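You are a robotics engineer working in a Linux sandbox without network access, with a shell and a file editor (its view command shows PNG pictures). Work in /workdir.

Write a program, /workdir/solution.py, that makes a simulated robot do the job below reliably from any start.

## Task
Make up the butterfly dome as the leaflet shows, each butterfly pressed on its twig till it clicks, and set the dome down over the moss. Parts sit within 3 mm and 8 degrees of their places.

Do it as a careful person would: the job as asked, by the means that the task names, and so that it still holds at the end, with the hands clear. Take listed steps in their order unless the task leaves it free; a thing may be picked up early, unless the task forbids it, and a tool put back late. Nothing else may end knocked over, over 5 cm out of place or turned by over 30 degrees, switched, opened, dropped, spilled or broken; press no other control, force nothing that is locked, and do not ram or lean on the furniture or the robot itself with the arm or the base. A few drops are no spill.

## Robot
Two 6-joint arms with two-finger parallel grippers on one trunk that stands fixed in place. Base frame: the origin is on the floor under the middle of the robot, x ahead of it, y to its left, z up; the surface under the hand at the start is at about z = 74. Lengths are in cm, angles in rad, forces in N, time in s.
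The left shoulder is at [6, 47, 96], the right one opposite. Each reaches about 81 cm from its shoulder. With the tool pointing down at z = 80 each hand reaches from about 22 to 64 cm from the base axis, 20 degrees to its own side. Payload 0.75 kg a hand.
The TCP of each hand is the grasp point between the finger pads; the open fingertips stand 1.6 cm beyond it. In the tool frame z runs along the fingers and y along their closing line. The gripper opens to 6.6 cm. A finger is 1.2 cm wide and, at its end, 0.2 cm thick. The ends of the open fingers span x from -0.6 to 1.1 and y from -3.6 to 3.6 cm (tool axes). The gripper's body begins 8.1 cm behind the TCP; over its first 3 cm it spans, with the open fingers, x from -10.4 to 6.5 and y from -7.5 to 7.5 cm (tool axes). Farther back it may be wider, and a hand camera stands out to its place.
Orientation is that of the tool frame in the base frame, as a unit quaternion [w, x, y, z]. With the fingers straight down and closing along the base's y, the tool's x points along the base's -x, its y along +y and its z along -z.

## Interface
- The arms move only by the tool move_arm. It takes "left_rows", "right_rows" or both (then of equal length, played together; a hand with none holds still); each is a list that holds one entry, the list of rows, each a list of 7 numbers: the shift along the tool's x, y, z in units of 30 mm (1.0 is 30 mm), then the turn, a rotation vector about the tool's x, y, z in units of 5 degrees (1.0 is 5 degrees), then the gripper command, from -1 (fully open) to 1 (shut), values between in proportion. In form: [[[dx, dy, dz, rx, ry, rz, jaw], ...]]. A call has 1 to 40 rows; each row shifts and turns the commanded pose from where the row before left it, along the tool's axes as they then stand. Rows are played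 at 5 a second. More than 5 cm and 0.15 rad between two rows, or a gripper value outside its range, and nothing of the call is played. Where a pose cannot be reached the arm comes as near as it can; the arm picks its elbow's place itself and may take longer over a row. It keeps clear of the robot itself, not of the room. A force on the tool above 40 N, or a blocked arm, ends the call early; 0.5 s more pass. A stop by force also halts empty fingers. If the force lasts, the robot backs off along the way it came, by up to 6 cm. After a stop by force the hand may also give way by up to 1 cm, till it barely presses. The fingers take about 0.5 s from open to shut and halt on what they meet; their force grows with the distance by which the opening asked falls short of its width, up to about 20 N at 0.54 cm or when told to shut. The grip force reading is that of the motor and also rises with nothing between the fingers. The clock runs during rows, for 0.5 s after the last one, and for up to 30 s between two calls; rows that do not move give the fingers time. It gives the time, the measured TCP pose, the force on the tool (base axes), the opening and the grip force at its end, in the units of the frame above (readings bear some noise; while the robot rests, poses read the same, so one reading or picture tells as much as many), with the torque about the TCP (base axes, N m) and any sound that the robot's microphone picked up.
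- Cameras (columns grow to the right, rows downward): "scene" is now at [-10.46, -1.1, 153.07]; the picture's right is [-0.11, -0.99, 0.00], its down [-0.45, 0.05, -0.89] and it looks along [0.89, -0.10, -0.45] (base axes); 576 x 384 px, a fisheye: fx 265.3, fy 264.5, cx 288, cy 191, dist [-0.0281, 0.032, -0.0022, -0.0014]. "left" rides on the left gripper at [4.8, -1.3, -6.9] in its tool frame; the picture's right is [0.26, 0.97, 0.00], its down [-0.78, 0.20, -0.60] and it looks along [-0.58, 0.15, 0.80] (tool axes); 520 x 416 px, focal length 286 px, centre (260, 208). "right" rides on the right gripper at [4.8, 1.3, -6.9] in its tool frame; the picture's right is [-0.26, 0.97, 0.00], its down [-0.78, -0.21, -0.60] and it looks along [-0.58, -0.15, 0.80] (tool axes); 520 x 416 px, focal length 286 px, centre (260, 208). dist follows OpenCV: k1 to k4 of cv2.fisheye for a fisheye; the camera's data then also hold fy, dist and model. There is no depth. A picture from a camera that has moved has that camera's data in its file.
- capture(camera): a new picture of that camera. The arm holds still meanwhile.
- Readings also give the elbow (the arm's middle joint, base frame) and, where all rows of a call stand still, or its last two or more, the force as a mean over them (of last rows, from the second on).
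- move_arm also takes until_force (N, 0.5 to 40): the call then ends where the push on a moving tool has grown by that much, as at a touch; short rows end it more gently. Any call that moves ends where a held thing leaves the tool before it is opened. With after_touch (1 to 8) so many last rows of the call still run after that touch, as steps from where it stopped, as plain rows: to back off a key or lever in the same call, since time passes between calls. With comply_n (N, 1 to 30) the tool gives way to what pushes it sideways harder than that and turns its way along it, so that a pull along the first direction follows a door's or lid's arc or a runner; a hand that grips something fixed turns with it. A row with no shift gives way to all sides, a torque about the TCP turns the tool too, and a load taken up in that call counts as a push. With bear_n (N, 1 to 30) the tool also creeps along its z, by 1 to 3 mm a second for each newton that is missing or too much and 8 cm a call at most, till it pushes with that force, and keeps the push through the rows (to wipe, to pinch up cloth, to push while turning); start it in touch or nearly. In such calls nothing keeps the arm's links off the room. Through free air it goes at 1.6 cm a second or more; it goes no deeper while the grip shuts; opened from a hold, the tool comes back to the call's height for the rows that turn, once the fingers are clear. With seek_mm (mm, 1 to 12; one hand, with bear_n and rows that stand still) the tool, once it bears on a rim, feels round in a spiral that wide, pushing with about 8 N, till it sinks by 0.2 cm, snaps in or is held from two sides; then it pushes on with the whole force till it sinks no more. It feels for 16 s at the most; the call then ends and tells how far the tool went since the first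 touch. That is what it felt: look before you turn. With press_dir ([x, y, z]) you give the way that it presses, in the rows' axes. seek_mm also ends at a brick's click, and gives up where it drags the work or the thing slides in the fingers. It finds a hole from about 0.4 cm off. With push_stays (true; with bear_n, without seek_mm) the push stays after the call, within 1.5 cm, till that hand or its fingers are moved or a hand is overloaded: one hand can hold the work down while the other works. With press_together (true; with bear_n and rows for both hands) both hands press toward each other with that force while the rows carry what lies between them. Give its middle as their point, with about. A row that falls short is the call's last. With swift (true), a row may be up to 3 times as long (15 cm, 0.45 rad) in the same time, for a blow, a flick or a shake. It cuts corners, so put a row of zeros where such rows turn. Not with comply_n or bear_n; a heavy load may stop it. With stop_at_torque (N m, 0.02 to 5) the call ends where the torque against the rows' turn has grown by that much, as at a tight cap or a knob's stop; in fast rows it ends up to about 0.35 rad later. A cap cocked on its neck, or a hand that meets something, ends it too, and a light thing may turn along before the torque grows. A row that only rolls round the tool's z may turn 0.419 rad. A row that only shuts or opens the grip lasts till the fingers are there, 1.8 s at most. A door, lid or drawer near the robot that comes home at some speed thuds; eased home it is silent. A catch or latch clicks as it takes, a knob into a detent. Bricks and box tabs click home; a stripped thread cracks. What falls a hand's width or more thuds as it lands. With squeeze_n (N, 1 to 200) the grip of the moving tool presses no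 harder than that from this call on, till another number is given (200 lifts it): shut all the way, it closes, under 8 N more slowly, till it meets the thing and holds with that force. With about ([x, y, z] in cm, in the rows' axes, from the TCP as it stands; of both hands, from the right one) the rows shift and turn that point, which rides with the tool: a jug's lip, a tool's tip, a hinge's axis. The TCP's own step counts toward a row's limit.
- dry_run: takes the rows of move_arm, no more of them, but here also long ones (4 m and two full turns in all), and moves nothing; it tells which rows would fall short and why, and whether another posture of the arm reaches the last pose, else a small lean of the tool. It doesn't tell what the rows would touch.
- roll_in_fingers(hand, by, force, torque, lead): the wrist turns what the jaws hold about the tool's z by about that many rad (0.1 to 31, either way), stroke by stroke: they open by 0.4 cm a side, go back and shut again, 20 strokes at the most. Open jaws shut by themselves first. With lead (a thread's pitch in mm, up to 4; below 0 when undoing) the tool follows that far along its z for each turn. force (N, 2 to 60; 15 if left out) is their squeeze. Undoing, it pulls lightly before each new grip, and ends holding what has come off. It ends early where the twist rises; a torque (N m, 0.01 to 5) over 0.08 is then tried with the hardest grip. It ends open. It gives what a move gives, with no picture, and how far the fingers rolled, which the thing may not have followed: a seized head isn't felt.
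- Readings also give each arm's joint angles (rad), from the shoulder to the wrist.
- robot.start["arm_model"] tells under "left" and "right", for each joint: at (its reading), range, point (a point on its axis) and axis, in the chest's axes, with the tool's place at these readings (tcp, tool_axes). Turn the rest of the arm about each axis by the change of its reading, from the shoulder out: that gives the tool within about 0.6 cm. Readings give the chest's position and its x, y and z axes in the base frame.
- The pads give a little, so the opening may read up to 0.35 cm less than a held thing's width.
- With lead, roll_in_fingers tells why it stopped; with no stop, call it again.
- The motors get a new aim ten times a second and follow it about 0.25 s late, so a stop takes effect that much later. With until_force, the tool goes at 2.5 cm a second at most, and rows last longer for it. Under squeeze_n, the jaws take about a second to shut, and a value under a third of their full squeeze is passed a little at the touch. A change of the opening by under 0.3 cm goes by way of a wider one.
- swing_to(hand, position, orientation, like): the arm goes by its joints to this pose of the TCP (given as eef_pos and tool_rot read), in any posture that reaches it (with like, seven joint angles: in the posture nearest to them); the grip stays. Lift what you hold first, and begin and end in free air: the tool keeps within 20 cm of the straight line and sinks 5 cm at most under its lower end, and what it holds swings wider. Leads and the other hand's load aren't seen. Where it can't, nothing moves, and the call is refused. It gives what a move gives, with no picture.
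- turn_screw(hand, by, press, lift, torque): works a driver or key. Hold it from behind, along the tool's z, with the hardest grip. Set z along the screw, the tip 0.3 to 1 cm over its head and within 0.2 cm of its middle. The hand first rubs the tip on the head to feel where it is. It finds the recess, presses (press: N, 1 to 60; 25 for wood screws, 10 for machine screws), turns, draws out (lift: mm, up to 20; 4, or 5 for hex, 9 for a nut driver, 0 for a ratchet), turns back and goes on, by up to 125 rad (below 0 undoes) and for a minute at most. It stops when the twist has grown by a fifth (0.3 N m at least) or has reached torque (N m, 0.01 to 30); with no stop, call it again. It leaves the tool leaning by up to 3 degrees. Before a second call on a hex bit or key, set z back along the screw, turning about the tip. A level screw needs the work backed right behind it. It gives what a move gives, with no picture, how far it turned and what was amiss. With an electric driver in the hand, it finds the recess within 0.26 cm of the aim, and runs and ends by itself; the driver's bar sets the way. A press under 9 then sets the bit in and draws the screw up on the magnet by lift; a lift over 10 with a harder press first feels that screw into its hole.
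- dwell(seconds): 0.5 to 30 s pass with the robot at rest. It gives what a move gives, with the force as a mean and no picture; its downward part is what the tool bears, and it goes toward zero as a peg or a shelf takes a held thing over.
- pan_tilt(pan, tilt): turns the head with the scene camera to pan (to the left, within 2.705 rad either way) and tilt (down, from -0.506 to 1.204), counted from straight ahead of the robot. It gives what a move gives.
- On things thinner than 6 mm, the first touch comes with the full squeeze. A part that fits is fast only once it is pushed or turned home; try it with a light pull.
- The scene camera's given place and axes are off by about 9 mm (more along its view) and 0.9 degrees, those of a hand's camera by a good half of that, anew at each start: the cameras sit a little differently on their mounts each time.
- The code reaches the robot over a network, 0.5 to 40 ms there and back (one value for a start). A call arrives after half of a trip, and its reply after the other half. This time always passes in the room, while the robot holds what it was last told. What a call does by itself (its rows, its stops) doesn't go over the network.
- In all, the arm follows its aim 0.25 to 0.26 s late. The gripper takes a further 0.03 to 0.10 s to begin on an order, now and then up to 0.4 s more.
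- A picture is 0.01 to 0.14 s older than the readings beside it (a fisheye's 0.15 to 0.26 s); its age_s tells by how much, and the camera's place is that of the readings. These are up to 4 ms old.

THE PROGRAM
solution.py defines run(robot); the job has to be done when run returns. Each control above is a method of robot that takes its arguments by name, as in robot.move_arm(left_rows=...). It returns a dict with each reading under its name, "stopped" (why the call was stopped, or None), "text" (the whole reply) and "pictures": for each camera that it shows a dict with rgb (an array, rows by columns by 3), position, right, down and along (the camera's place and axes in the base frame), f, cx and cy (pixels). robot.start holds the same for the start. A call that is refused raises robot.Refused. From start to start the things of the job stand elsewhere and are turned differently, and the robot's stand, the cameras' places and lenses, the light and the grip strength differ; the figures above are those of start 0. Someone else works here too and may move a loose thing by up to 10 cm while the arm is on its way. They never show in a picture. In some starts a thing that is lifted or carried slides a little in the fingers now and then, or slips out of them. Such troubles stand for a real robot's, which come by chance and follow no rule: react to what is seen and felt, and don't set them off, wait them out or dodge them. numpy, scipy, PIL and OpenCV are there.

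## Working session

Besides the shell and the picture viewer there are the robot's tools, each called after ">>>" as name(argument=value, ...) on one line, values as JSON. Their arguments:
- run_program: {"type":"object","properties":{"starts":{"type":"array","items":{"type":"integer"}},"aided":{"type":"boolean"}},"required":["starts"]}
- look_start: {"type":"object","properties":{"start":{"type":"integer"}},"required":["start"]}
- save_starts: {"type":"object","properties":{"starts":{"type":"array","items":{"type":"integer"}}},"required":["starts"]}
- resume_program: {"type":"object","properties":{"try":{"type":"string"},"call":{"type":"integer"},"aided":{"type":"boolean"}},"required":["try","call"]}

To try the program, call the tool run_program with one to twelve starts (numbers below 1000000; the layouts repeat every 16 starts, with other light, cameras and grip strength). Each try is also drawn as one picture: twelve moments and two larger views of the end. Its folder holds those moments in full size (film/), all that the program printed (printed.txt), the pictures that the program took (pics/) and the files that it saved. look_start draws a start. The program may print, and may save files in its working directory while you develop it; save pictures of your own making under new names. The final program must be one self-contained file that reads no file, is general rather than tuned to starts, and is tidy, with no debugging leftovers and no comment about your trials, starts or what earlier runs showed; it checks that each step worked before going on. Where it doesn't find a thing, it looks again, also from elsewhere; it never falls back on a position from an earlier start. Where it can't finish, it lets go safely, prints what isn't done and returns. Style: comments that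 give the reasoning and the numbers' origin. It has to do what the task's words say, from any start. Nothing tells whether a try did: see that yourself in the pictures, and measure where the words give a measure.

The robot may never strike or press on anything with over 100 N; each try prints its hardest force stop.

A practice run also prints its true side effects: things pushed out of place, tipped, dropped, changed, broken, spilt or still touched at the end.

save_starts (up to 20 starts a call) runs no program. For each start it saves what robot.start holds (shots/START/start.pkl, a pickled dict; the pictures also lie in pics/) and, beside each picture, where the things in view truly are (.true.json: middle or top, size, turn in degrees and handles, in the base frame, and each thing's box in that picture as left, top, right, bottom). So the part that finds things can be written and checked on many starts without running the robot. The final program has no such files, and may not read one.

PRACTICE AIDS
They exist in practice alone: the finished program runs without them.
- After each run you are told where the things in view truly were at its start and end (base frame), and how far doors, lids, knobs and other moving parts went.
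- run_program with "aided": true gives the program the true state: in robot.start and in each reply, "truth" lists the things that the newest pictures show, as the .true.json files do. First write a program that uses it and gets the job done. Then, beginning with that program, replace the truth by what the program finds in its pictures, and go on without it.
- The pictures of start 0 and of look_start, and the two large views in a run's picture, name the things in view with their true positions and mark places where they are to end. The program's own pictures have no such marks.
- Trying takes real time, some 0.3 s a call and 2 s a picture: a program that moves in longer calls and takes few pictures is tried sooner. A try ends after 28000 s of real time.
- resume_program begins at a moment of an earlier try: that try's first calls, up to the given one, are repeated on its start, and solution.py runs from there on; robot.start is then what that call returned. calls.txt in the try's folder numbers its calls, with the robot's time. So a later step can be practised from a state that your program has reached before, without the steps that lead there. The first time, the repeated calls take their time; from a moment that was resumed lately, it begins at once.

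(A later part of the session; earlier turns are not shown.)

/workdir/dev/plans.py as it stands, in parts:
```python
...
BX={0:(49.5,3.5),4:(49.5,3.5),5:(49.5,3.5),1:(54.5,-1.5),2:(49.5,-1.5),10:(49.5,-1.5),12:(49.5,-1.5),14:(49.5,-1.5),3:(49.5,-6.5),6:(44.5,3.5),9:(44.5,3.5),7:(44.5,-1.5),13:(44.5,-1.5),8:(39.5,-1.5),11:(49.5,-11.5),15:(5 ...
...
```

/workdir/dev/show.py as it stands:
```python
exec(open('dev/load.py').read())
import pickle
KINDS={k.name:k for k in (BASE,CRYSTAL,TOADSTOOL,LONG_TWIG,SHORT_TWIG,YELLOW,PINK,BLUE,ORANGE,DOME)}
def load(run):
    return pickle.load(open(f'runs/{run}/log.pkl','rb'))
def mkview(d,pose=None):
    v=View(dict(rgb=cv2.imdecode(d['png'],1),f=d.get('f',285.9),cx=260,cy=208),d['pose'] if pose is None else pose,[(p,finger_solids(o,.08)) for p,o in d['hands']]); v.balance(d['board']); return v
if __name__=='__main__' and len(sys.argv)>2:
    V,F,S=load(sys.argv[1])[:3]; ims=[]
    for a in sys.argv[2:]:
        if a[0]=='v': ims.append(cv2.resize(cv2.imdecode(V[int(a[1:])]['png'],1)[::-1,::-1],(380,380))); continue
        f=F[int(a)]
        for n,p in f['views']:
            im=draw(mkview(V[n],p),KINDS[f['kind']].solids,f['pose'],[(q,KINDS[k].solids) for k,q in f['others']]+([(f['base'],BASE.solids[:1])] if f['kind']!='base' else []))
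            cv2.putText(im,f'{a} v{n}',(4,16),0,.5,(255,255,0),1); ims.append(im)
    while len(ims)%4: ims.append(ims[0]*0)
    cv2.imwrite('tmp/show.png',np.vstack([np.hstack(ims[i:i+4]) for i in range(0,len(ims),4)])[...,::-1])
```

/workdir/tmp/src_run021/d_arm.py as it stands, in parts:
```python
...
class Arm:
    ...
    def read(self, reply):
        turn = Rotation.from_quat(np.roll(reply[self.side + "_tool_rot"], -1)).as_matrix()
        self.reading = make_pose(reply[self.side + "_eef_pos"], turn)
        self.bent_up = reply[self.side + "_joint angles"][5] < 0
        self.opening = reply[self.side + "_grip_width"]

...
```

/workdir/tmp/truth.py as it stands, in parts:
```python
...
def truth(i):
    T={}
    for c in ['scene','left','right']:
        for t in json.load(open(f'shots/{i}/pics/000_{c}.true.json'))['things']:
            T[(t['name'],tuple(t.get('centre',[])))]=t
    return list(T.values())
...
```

View /workdir/tmp/show.png

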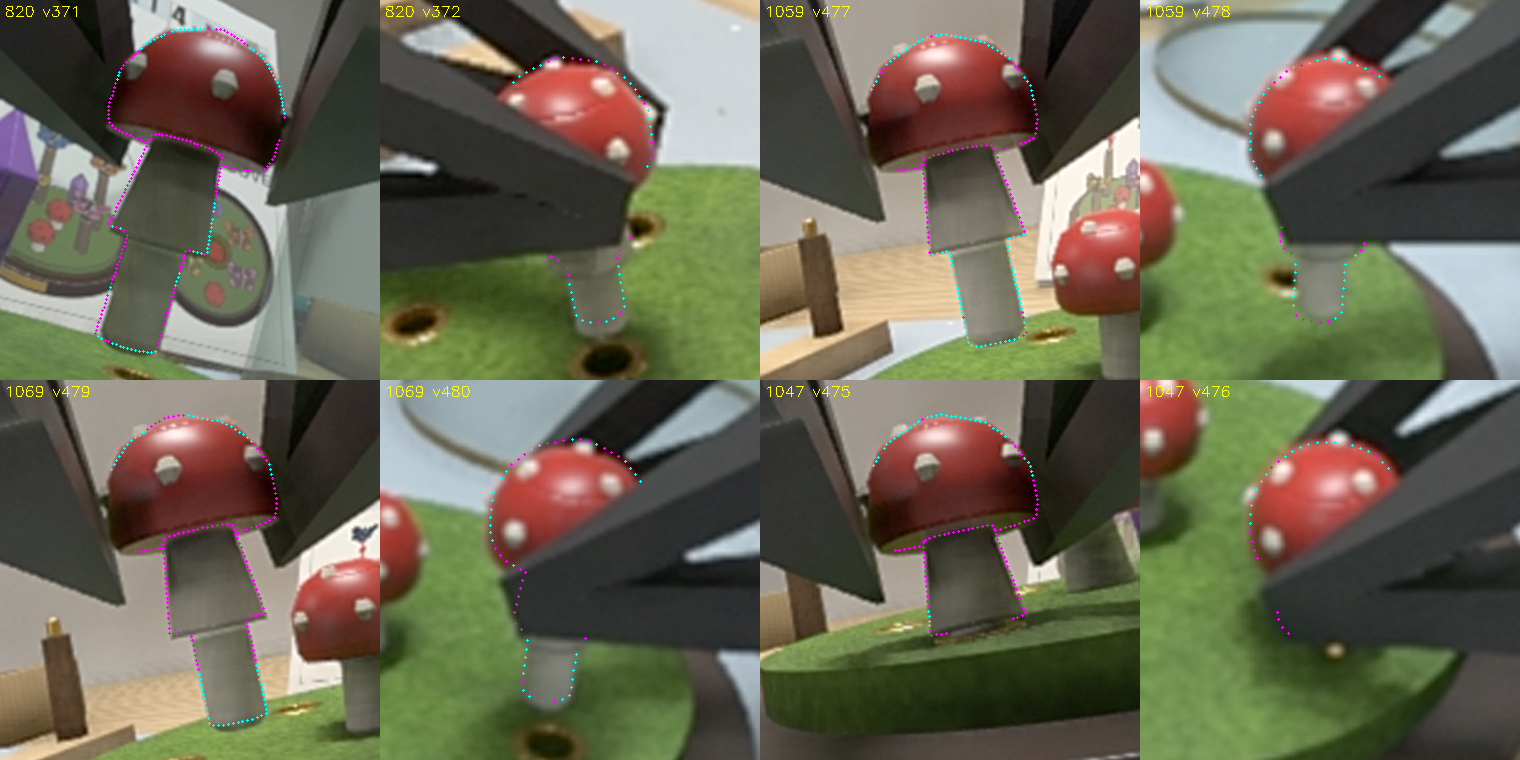

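```bash
cd /workdir
cat tmp/t2.py; grep -h TEXT runs/021_*/trace.txt | sed -e 's/^[0-9]* *//; s/[0-9.]\+/N/g' | sort | uniq -c | sort -rn | cut -c1-330 | head -20; grep -E "FAILED" runs/021_start{14,15,13,12}/trace.txt | cut -c1-200 | head -30
```

```text
import sys; sys.argv=sys.argv[:1]; __name__='x'
exec(open('dev/plans.py').read())
b=world(12); th=max((t for t in b.things if t.kind is TOADSTOOL),key=lambda t:t.mark[0]); print(th.mark,[(t.kind.name,t.mark) for t in b.things if t.kind in(CRYSTAL,TOADSTOOL)])
for arm in b.arms:
  nat=np.arctan2(*(th.mark-arm.shoulder)[1::-1])
  for tilt in (50,52,55,58,60,65):
    row=[]
    for dh in (-20,-10,0,10,20):
        R=tool_turn(nat+dh*DEG,tilt*DEG); T=make_pose(th.pose[:3,3]+3*UP-R@PAD,R)
        st=np.stack([T,backed(T,2),backed(T,BACK),raised(T,3)]); j=arm.solve(st)
        m,r=arm.balls(j,3.4); names=[t.kind.name[:2] for t in b.standing([th])]+['base','plat','surr','gnd']
        g=[b.gaps(m,r,[o]).min() for o in b.obstacles([th])+[(b.base.pose,GROUND)]]
        row.append('%5.2f %4.1f %-4s'%(slack(j).min(),min(g),names[np.argmin(g)]))
    print(arm.side[0],tilt,' | '.join(row))
     32 TEXT ['heard: snap']
     18 TEXT ['right hand out of reach, approached as far as the arm can: row N (row N: the arm would meet the other arm; short by N cm and N rad)']
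      6 TEXT ['right hand out of reach, approached as far as the arm can: row N (row N: the arm would meet the other arm; short by N cm and N rad)', 'the right wrist leant on something, up to N N']
      1 TEXT ['the right wrist leant on something, up to N N']
      1 TEXT ['heard: thud, thud']
      1 TEXT ['heard: thud']
runs/021_start14/trace.txt:251 FAILED the toadstool isn't where it was
runs/021_start14/trace.txt:705 FAILED the long twig won't go home
runs/021_start15/trace.txt:262 FAILED the right arm doesn't reach that far
runs/021_start15/trace.txt:266 FAILED the crystal can't be put there as it is held
runs/021_start13/trace.txt:468 FAILED the toadstool can't be made out in the fingers
runs/021_start13/trace.txt:473 FAILED the toadstool can't be made out in the fingers
runs/021_start13/trace.txt:486 FAILED the right arm didn't get where it was sent
runs/021_start13/trace.txt:493 FAILED the right arm didn't get where it was sent
runs/021_start13/trace.txt:496 FAILED the toadstool can't be put there as it is held
runs/021_start13/trace.txt:502 FAILED the right arm was stopped: it fell short
runs/021_start13/trace.txt:505 FAILED the right arm was stopped: it fell short
runs/021_start13/trace.txt:508 FAILED the right arm was stopped: it fell short
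runs/021_start13/trace.txt:510 FAILED the right arm was stopped: it fell short
runs/021_start13/trace.txt:510 FAILED the right arm was stopped: it fell short
runs/021_start13/trace.txt:511 FAILED the right arm was stopped: it fell short
runs/021_start13/trace.txt:512 FAILED the right arm was stopped: it fell short
runs/021_start13/trace.txt:513 FAILED the right arm was stopped: it fell short
runs/021_start13/trace.txt:514 FAILED the right arm was stopped: it fell short
runs/021_start13/trace.txt:515 FAILED the right arm was stopped: it fell short
runs/021_start13/trace.txt:516 FAILED the right arm was stopped: it fell short
runs/021_start12/trace.txt:344 FAILED the toadstool can't be gripped
runs/021_start12/trace.txt:345 FAILED the toadstool can't be gripped
runs/021_start12/trace.txt:346 FAILED the toadstool can't be gripped
runs/021_start12/trace.txt:348 FAILED the toadstool can't be gripped
runs/021_start12/trace.txt:349 FAILED the toadstool can't be gripped
runs/021_start12/trace.txt:351 FAILED the toadstool can't be gripped
runs/021_start12/trace.txt:352 FAILED the toadstool can't be gripped
runs/021_start12/trace.txt:354 FAILED the toadstool can't be gripped
runs/021_start12/trace.txt:355 FAILED the toadstool can't be gripped
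runs/021_start12/trace.txt:356 FAILED the toadstool can't be gripped
```

```bash
cd /workdir; grep -E "crystal" runs/021_start7/trace.txt | sed 's/  */ /g' | cut -c1-170 | head -20; grep -E "jaw" runs/021_start7/trace.txt | head -4;  grep -E "crystal" runs/021_start15/trace.txt | sed 's/  */ /g' | cut -c1-170 | head -20; grep -E "jaw" runs/021_start15/trace.txt | head -7
```

```text
112 found crystal [27.01 9.84 74.74] lean 87.3 yaw 158
128 PLAN crystal in the rear hole from [25.38 11.99 74.86] 0.00 right [24.89 12.31 75.64] tilt 22 head 127 stopover 3.2s
198 PLAN crystal in the rear hole from [25.38 11.99 74.86] 0.02 left [25.28 12.13 75.6 ] tilt 2 head -53 stopover 3.1s
279 PLAN crystal in the rear hole from [25.38 11.99 74.86] 0.02 left [25.28 12.13 75.6 ] tilt 2 head -53 stopover 3.0s
288 fit 39 crystal [0.69] [130] [27.09 9.67 74.72] lean 86.9 yaw 157 moved [ 0.08 -0.17 -0.01] | truth err [-0.13 0.23 0.07] tilt 87 yaw 127.0
302 fit 40 crystal [0.93] [67] [27.17 9.63 77.26] lean 81.0 yaw 158 moved [-0.12 0.12 -0.47] | truth err [-0.2 0.28 -0.02] tilt 88 yaw 127.0
329 fit 41 crystal [0.99 0. ] [124 0] [30.12 25.43 75.63] lean 85.6 yaw 90 moved [-0.1 -0.02 -0. ] | truth err [-0.3 0.4 -0.06] tilt 87 yaw 62.0
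332 PLAN crystal in the rear hole from [31.4 27.8 75.84] 0.35 left [31.97 28.88 76.19] tilt -41 head 62 crystal 0.1s
344 fit 43 crystal [0.99] [127] [30.14 25.34 75.7 ] lean 86.2 yaw 89 moved [ 0.01 -0.09 0.07] | truth err [-0.26 0.3 -0.02] tilt 87 yaw 62.0
358 fit 44 crystal [0.54] [124] [29.86 25.38 78.63] lean 92.7 yaw 88 moved [-0.07 -0.08 0.02] | truth err [-0.1 0.22 -0.2 ] tilt 88 yaw 63.0
358 fit 45 crystal [0.73] [112] [29.84 25.35 78.6 ] lean 92.8 yaw 80 moved [ 0.21 0.42 -0.53] | truth err [-0.15 0.21 -0.23] tilt 88 yaw 63.0
358 fit 46 crystal [0.69] [111] [29.8 25.31 78.53] lean 94.1 yaw 83 moved [0.12 0.32 0.53] | truth err [-0.19 0.17 -0.36] tilt 88 yaw 63.0
358 fit 47 crystal [0.7] [113] [29.84 25.35 78.6 ] lean 93.9 yaw 82 moved [-0.08 -0.13 -1.09] | truth err [-0.16 0.2 -0.29] tilt 88 yaw 63.0
358 fit 48 crystal [0.68] [111] [29.83 25.33 78.59] lean 95.3 yaw 84 moved [-0.4 -0.65 0.51] | truth err [-0.18 0.19 -0.36] tilt 88 yaw 63.0
358 fit 49 crystal [0.65] [125] [29.87 25.38 78.64] lean 92.5 yaw 80 moved [-0.31 -0.55 -0.56] | truth err [-0.13 0.24 -0.17] tilt 88 yaw 63.0
358 fit 50 crystal [0.7] [113] [29.85 25.35 78.6 ] lean 92.6 yaw 80 moved [-0.25 -0.37 1.03] | truth err [-0.15 0.21 -0.23] tilt 88 yaw 63.0
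358 fit 51 crystal [0.71] [112] [29.84 25.36 78.61] lean 93.3 yaw 80 moved [-0.09 -0.1 0.01] | truth err [-0.15 0.22 -0.24] tilt 88 yaw 63.0
380 fit 55 crystal [0.57 0.73] [130 41] [49.22 -0.87 80.08] lean 3.8 yaw 2 moved [-0.33 0.04 0.26] | truth err [0.06 0.7 0.27] tilt 5 yaw 10.0
387 fit 59 crystal [0.52 0.86] [141 37] [49.75 -0.56 78.41] lean 0.5 yaw 0 moved [-0.02 0.05 -0.12] | truth err [0.03 0.74 0.21] tilt 2 yaw 9.0
403 fit 63 crystal [0.44 0.56] [87 27] [49.82 -1.02 76.33] lean 5.2 yaw -1 moved [ 0. -0.22 -0.06] | truth err [0.03 0.6 0.12] tilt 2 yaw 9.0
146     jaw 0 -> 2.41 7.5 call 50
147     jaw 0 -> 2.31 31.6 call 51
188     jaw 3.4 -> 3.41 0.2 call 84
223     jaw 0 -> 2.38 6.5 call 100
104 found crystal [61.71 19.54 75.1 ] lean 0.1 yaw 26
123 PLAN crystal in the rear hole from [61.71 19.53 77.8 ] 0.10 left [61.67 19.56 79.08] tilt 30 head -34 stopover 1.7s
135 fit 1 crystal [0.96] [109] [61.87 19.39 75.09] lean 0.6 yaw 27 moved [ 0.16 -0.14 -0.01] | truth err [-0.05 0.1 -0.01] tilt 0 yaw 268.0
149 fit 2 crystal [0.96] [111] [61.76 19.35 77.63] lean 0.9 yaw 28 moved [ 0.12 -0.21 -0.02] | truth err [ 0.02 0.03 -0.07] tilt 1 yaw 268.0
176 fit 3 crystal [0.98 0. ] [105 0] [46.41 5.67 75.15] lean 0.7 yaw 58 moved [-0.14 0.05 0.01] | truth err [0.08 0.05 0.05] tilt 0 yaw -61.0
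181 PLAN crystal in the rear hole from [46.38 5.65 77.85] 0.36 right [46.09 5.5 79.06] tilt 51 head 28 crystal 0.1s
203 fit 5 crystal [0.86] [128] [46.45 5.8 75.12] lean 0.6 yaw 56 moved [ 0.04 0.13 -0.03] | truth err [0.12 0.19 0.02] tilt 0 yaw -61.0
217 fit 6 crystal [0.86] [132] [46.52 5.69 77.9 ] lean 0.6 yaw 56 moved [ 0.08 0.08 -0. ] | truth err [ 0.22 0.31 -0. ] tilt 1 yaw -61.0
233 fit 10 crystal [0.72 0.43] [136 44] [64.54 -1.3 79.57] lean 3.5 yaw 59 moved [ 0.03 -0.03 -0.04] | truth err [ 0.09 0.24 -0.14] tilt 0 yaw -57.0
240 fit 14 crystal [0.65 0.39] [135 41] [64.61 -1.35 78.23] lean 0.9 yaw 61 moved [-0. 0. 0.06] | truth err [ 0.07 0.24 -0.17] tilt 3 yaw -56.0
257 fit 18 crystal [0.65 0.54] [75 26] [64.86 -1.13 76.13] lean 4.2 yaw 61 moved [0.22 0.12 0.01] | truth err [ 0.18 0.28 -0.08] tilt 4 yaw -56.0
262 fit 22 crystal [0.77 0.4 ] [128 45] [64.36 -1.46 78.67] lean 6.8 yaw 61 moved [ 0.13 0.11 -0.01] | truth err [ 0.1 0.25 -0.15] tilt 5 yaw -55.0
266 fit 23 crystal [0.79] [126] [64.29 -1.49 81.66] lean 5.3 yaw 61 moved [ 0.03 0.05 -0.01] | truth err [ 0.2 0.25 -0.15] tilt 5 yaw -55.0
266 FAILED the crystal can't be put there as it is held
302 FORGET crystal
332 found crystal [46.52 -8.72 74.71] lean 0.1 yaw 26
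332 PLAN crystal in the rear hole from [46.52 -8.73 77.41] 0.30 right [46.21 -8.71 78.63] tilt 50 head -4 crystal 0.1s
341 fit 25 crystal [0.9] [125] [46.9 -8.71 75.04] lean 0.5 yaw 24 moved [0.38 0.02 0.33] | truth err [ 0.43 0.19 -0.06] tilt 0 yaw 24.0
355 fit 26 crystal [0.84] [136] [46.67 -8.79 77.86] lean 1.0 yaw 24 moved [-0.07 0.15 0.14] | truth err [0.3 0.18 0.06] tilt 1 yaw 24.0
374 fit 30 crystal [0.69 0.35] [166 40] [64.42 -1.75 79.57] lean 2.9 yaw 60 moved [ 0.04 -0.06 -0.05] | truth err [ 0.09 0.21 -0.14] tilt 1 yaw 61.0
143     jaw 0 -> 1.53 6.9 call 49
144     jaw 0 -> 1.46 33.0 call 50
171     jaw 2.6 -> 2.56 0.1 call 66
211     jaw 0 -> 1.71 6.7 call 83
212     jaw 0 -> 1.65 30.9 call 84
297     jaw 2.8 -> 2.82 0.0 call 141
349     jaw 0 -> 1.68 8.6 call 160
```

```bash
cd /workdir; python3 tmp/t2.py; python3 - <<'E'
import pickle
s=pickle.load(open('shots/0/start.pkl','rb')); m=s['arm_model']['left']
print(m if not isinstance(m,dict) else {k:(v if k!='joints' else [(j['range'],j['axis']) for j in v]) for k,v in m.items()})
E
grep -E "found|PLAN" runs/021_start12/trace.txt | sed 's/  */ /g' | cut -c1-150 | head -20
```

```text
[63.8  -0.3  78.48] [('toadstool', array([36.5 , 22.3 , 78.48])), ('toadstool', array([63.8 , -0.3 , 78.48])), ('crystal', array([45.9,  9. , 77.8]))]
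l 50 -0.15  1.5 sh   | -0.05  1.7 base | -0.03  1.0 base | -0.05  0.2 base | -0.15  0.1 base
l 52 -0.11  1.2 sh   | -0.03  1.4 base | -0.01  0.7 base | -0.03 -0.2 base | -0.11 -0.2 base
l 55 -0.07  0.8 sh   | -0.00  0.8 base | -0.10  0.2 base | -0.00 -0.7 base | -0.07 -0.8 base
l 58 -0.05  0.3 base |  0.01  0.3 base | -0.14 -0.3 base |  0.01 -1.2 base | -0.05 -1.3 base
l 60 -0.04 -0.0 base |  0.01 -0.1 lo   | -0.17 -0.6 base |  0.01 -1.5 base | -0.04 -1.6 base
l 65 -0.04 -0.9 base |  0.02 -1.8 lo   | -0.12 -1.1 base |  0.02 -1.7 base | -0.04 -2.5 base
r 50 -0.10  0.1 base | -0.02  0.1 base |  0.00 -0.1 do   | -0.02 -0.5 do   | -0.10 -0.6 do  
r 52 -0.07 -0.2 base | -0.00 -0.2 base | -0.01 -0.4 do   | -0.00 -0.9 do   | -0.07 -1.3 do  
r 55 -0.04 -0.7 base |  0.02 -0.7 base | -0.12 -1.1 do   |  0.02 -1.6 do   | -0.04 -2.2 do  
r 58 -0.03 -1.3 base |  0.03 -1.3 base | -0.13 -1.7 do   |  0.03 -2.4 do   | -0.03 -3.1 do  
r 60 -0.02 -1.6 base |  0.03 -1.6 base | -0.15 -2.0 do   |  0.03 -2.9 do   | -0.02 -3.6 do  
r 65 -0.02 -2.5 base |  0.03 -2.5 base | -0.11 -2.4 do   |  0.03 -3.5 do   | -0.02 -4.7 do  
{'at': [0.5044, -0.04049, 0.0, 1.64794, 0.00175, 1.54933, 0.503], 'range': [[-3.05433, 3.05433], [-1.81514, 1.22173], [0.0, 0.0], [0.03491, 3.10669], [-3.05433, 3.05433], [-1.8326, 2.19911], [-3.05433, 3.05433]], 'point': [[6.0, 47.0, -4.8], [6.0, 47.0, 0.0], [6.0, 47.0, 0.0], [10.15, 44.71, 30.22], [27.65, 35.05, 29.48], [36.39, 30.22, 29.11], [36.25, 30.28, 18.64]], 'axis': [[0.0, 0.0, -1.0], [0.4833, 0.8755, 0.0], [0.0, 0.0, 0.0], [0.4833, 0.8755, 0.0], [-0.8749, 0.4829, 0.0368], [0.4832, 0.8755, -0.0017], [0.0142, -0.0059, 0.9999]], 'slides': [False, False, False, False, False, False, False], 'tcp': [36.12, 30.34, 9.14], 'tool_axes': [[-0.9999, 0.0006, 0.0134], [0.0006, 1.0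, 0.0059], [-0.0134, 0.0059, -0.9999]]}
107 found dome [ 59.59 -26.32 74.84] lean 0.2 yaw 4
107 found crystal [45.95 9.07 75. ] lean 0.2 yaw 19
107 found toadstool [63.84 -0.2 74.91] lean 0.0 yaw 3
107 found toadstool [36.45 22.35 74.9 ] lean 0.1 yaw -1
107 found long twig [51.01 14.59 75.16] lean 0.3 yaw -16
107 found short twig [45.01 14.55 75.06] lean 0.1 yaw 11
107 found short twig [57.02 14.6 75. ] lean 0.2 yaw 4
107 found long twig [38.99 14.53 75.2 ] lean 0.2 yaw 19
107 found yellow butterfly [ 37.63 -16.53 75.97] lean 0.1 yaw -0
107 found pink butterfly [ 45.14 -24.96 75.98] lean 0.3 yaw -0
107 found blue butterfly [ 45.09 -16.46 76.03] lean 0.2 yaw -0
107 found orange butterfly [ 37.65 -24.99 75.84] lean 0.1 yaw -0
121 PLAN crystal in the rear hole from [45.94 9.07 77.7 ] 0.73 right [45.9 8.89 78.96] tilt 40 head 79 crystal 0.1s
254 PLAN toadstool in the middle hole from [63.84 -0.2 78.33] 0.00 left [64.62 -0.15 77.95] tilt -60 head 3 toadstoo 0.1s
254 PLAN toadstool in the middle hole from [36.45 22.36 78.32] 0.81 left [36.5 22.36 78.69] tilt 30 head -171 toadstoo 0.2s
344 PLAN toadstool in the front hole from [63.84 -0.2 78.33] 0.00 left [64.62 -0.15 77.95] tilt -60 head 3 toadstoo 0.1s
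345 PLAN toadstool in the front hole from [63.84 -0.2 78.33] 0.00 left [64.62 -0.15 77.95] tilt -60 head 3 toadstoo 0.1s
346 PLAN toadstool in the front hole from [63.84 -0.2 78.33] 0.00 left [64.62 -0.15 77.95] tilt -60 head 3 toadstoo 0.1s
348 PLAN toadstool in the front hole from [63.84 -0.2 78.33] 0.00 left [64.62 -0.15 77.95] tilt -60 head 3 toadstoo 0.1s
349 PLAN toadstool in the front hole from [63.84 -0.2 78.33] 0.00 left [64.62 -0.15 77.95] tilt -60 head 3 toadstoo 0.2s
```

```bash
cd /workdir; cat > tmp/t5.py <<'E'
import sys; sys.argv=sys.argv[:1]; __name__='x'
exec(open('dev/plans.py').read())
for n in range(16):
    print(n,BX[n],' | '.join('%s (%.0f,%.0f) rel(%.0f,%.0f) t%d d%.0f'%(t['name'][:2],*t['centre'][:2],*(np.array(t['centre'][:2])-BX[n]),t['tilt'],np.hypot(t['centre'][0]-6,47-abs(t['centre'][1]))) for t in truth(n) if t['name'] in('toadstool','crystal point') or 'dome' in t['name'] and 'leaf' not in t['name'] and 'board' not in t['name']))
E
python3 tmp/t5.py
```

```text
0 (49.5, 3.5) to (56,34) rel(7,31) t0 d52 | to (59,24) rel(10,20) t0 d58 | cr (64,16) rel(14,12) t0 d65 | cl (57,-16) rel(7,-20) t0 d59
1 (54.5, -1.5) to (52,19) rel(-2,20) t0 d54 | to (68,18) rel(14,20) t0 d69 | cr (57,29) rel(3,30) t0 d54 | cl (62,-22) rel(7,-20) t0 d61
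2 (49.5, -1.5) to (66,15) rel(17,17) t0 d68 | to (30,22) rel(-19,24) t0 d35 | cr (37,8) rel(-12,10) t0 d50 | cl (58,-22) rel(9,-21) t0 d58
3 (49.5, -6.5) to (30,-13) rel(-19,-7) t77 d42 | to (40,28) rel(-10,34) t0 d39 | cr (37,2) rel(-12,9) t0 d54 | cl (57,-26) rel(7,-20) t0 d55
4 (49.5, 3.5) to (34,3) rel(-16,-1) t0 d52 | to (40,36) rel(-10,32) t0 d35 | cr (51,36) rel(1,32) t0 d46 | cl (57,-16) rel(7,-20) t0 d59
5 (49.5, 3.5) to (43,23) rel(-6,20) t0 d44 | to (52,36) rel(2,32) t0 d47 | cl (57,-16) rel(7,-20) t0 d59
6 (44.5, 3.5) to (30,16) rel(-14,13) t0 d39 | to (56,11) rel(11,8) t0 d61 | cr (55,26) rel(11,23) t0 d54 | cl (52,-16) rel(7,-20) t0 d55
7 (44.5, -1.5) to (28,14) rel(-16,16) t0 d40 | to (60,11) rel(16,12) t0 d65 | cr (26,12) rel(-19,13) t87 d40 | cl (52,-22) rel(7,-20) t0 d52
8 (39.5, -1.5) to (54,18) rel(15,20) t0 d56 | to (31,19) rel(-8,21) t0 d37 | cl (47,-22) rel(7,-20) t0 d48
9 (44.5, 3.5) to (30,32) rel(-14,29) t0 d28 | to (27,24) rel(-18,20) t0 d31 | cr (52,33) rel(7,30) t0 d48 | cl (52,-16) rel(7,-20) t0 d55
10 (49.5, -1.5) to (65,21) rel(16,23) t0 d65 | to (30,2) rel(-19,3) t0 d51 | cr (55,11) rel(6,12) t0 d61 | cl (57,-22) rel(7,-20) t0 d57
11 (49.5, -11.5) to (61,5) rel(12,16) t0 d70 | to (60,-4) rel(11,7) t0 d69 | cr (30,-11) rel(-20,0) t0 d43 | cl (57,-32) rel(7,-20) t0 d53
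12 (49.5, -1.5) to (36,22) rel(-13,24) t0 d39 | to (64,-0) rel(14,1) t0 d74 | cr (46,9) rel(-4,10) t0 d55 | cl (59,-26) rel(10,-25) t0 d57
13 (44.5, -1.5) to (44,34) rel(-0,35) t94 d40 | to (58,-8) rel(13,-6) t0 d65 | cr (55,16) rel(11,18) t0 d58 | cl (54,-26) rel(10,-24) t0 d53
14 (49.5, -1.5) to (45,27) rel(-4,28) t0 d44 | to (33,4) rel(-16,6) t0 d51 | cr (56,31) rel(7,32) t0 d53 | cl (57,-22) rel(7,-20) t0 d57
15 (59.5, -1.5) to (45,17) rel(-15,19) t0 d49 | to (45,-4) rel(-15,-2) t0 d58 | cr (62,19) rel(2,21) t0 d62 | cl (67,-22) rel(7,-20) t0 d66
```

```bash
cd /workdir; cat > dev/slides.py <<'E'
import re,sys,numpy as np
for run in sys.argv[1:]:
    last=None; out=[]
    for l in open(f'runs/{run}/trace.txt'):
        m=re.match(r'(\d+)\s+fit (\d+) ([a-z ]+) \[([^\]]*)\].*moved \[([^\]]*)\]',l)
        if m and m[3]!='base':
            key=(m[1],m[3])
            if key!=last:
                d=np.array(m[5].split(),float)
                if np.linalg.norm(d)>.5: out.append(f"{m[1]}s #{m[2]} {m[3][:9]} {d} sh[{' '.join(m[4].split())}]")
            last=key
    print(run,' | '.join(out))
E
python3 dev/slides.py $(ls runs | grep ^021_start | grep -v png); ls runs/021_start0; tail -5 runs/021_start0/calls.txt | cut -c1-200
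```

```text
021_start0 607s #148 long twig [0.48 0.02 0.14] sh[0.77] | 656s #168 long twig [ 0.06 -0.04  0.5 ] sh[0.8 0.85]
021_start1 187s #14 crystal [-0.37  0.57  0.17] sh[0.71 0.63] | 389s #59 long twig [-0.15 -0.48 -0.18] sh[0.52] | 430s #78 long twig [-0.45  0.32  0.08] sh[0.81 0.48]
021_start11 582s #121 toadstool [-0.32  0.51  0.07] sh[0.88 0.75] | 636s #148 toadstool [-0.58  0.67  0.04] sh[0.85 0.93] | 664s #167 toadstool [-0.47  0.52  0.09] sh[0.87 0.88] | 695s #183 toadstool [-0.51  0.53 -0.06] sh[0.9] | 745s #214 toadstool [-0.48  0.57  0.05] sh[0.85 0.93] | 771s #233 toadstool [-0.45  0.52  0.06] sh[0.87 0.89] | 799s #252 toadstool [-0.35  0.42  0.04] sh[0.87 0.89] | 825s #271 toadstool [-0.36  0.46  0.04] sh[0.88 0.81] | 851s #290 toadstool [-0.49  0.59  0.03] sh[0.87 0.89] | 1388s #463 toadstool [0.43 0.32 0.14] sh[0.88] | 3001s #1058 toadstool [-0.36 -0.34 -0.25] sh[0.44 0.29] | 3034s #1099 toadstool [-0.76 -0.63 -0.11] sh[0.54 0.66] | 3494s #1215 short twi [ 0.61 -0.14 -0.1 ] sh[0.89] | 3834s #1289 orange bu [-0.26 -0.19  0.4 ] sh[0.82] | 3948s #1315 dome [-0.18  0.52 -0.03] sh[0.89 0.53]
021_start12 
021_start13 333s #47 toadstool [ 0.51 -0.08  0.82] sh[0.65]
021_start14 154s #2 crystal [ 0.51 -0.12 -0.01] sh[0.77] | 670s #124 long twig [-0.42  0.42  0.03] sh[0.77 0.87]
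021_start15 341s #25 crystal [0.38 0.02 0.33] sh[0.9] | 421s #46 crystal [ 0.48  0.61 -0.07] sh[0.44 0.38] | 548s #85 toadstool [ 0.49 -0.14  0.07] sh[0.94] | 641s #104 long twig [ 0.57  0.59 -0.01] sh[0.69] | 1402s #284 dome [ 0.72 -0.04  0.16] sh[0.55 0.62] | 1468s #288 dome [-0.7   0.15 -0.07] sh[0.62 0.64] | 1493s #292 dome [-0.22 -0.47  0.01] sh[0.59 0.86]
021_start3 196s #22 crystal [-0.25 -0.47  0.15] sh[0.67 0.63] | 541s #118 long twig [-0.4  -0.35  0.02] sh[0.88 0.66] | 729s #162 short twi [ 0.71 -0.32  0.07] sh[0.96] | 744s #163 short twi [-0.43  0.22  0.35] sh[0.88]
021_start7 466s #81 long twig [-0.22 -0.32  0.43] sh[0.76 0.7] | 668s #127 long twig [-0.41  0.43  0.04] sh[0.7 0.73] | 710s #141 short twi [ 0.39 -0.32 -0.05] sh[0.92] | 1181s #248 dome [ 0.4   0.31 -0.01] sh[0.95 0.47] | 1197s #256 dome [0.56 0.46 0.01] sh[0.92 0.43]
021_start8 586s #106 short twi [-0.1  -0.57  0.14] sh[0.52 0.74] | 637s #113 long twig [0.53 0.01 0.2 ] sh[0.88] | 1169s #233 dome [ 0.41 -0.35  0.02] sh[0.79 0.44] | 1194s #237 dome [-0.43  0.28 -0.53] sh[0.9 0.54]
calls.txt
film
film.png
log.pkl
pics
printed.txt
solution.py
trace.txt
743 1182.5 s move_arm
744 1182.5 s capture
745 1182.5 s capture
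746 1189.6 s move_arm
747 1195.5 s move_arm
```

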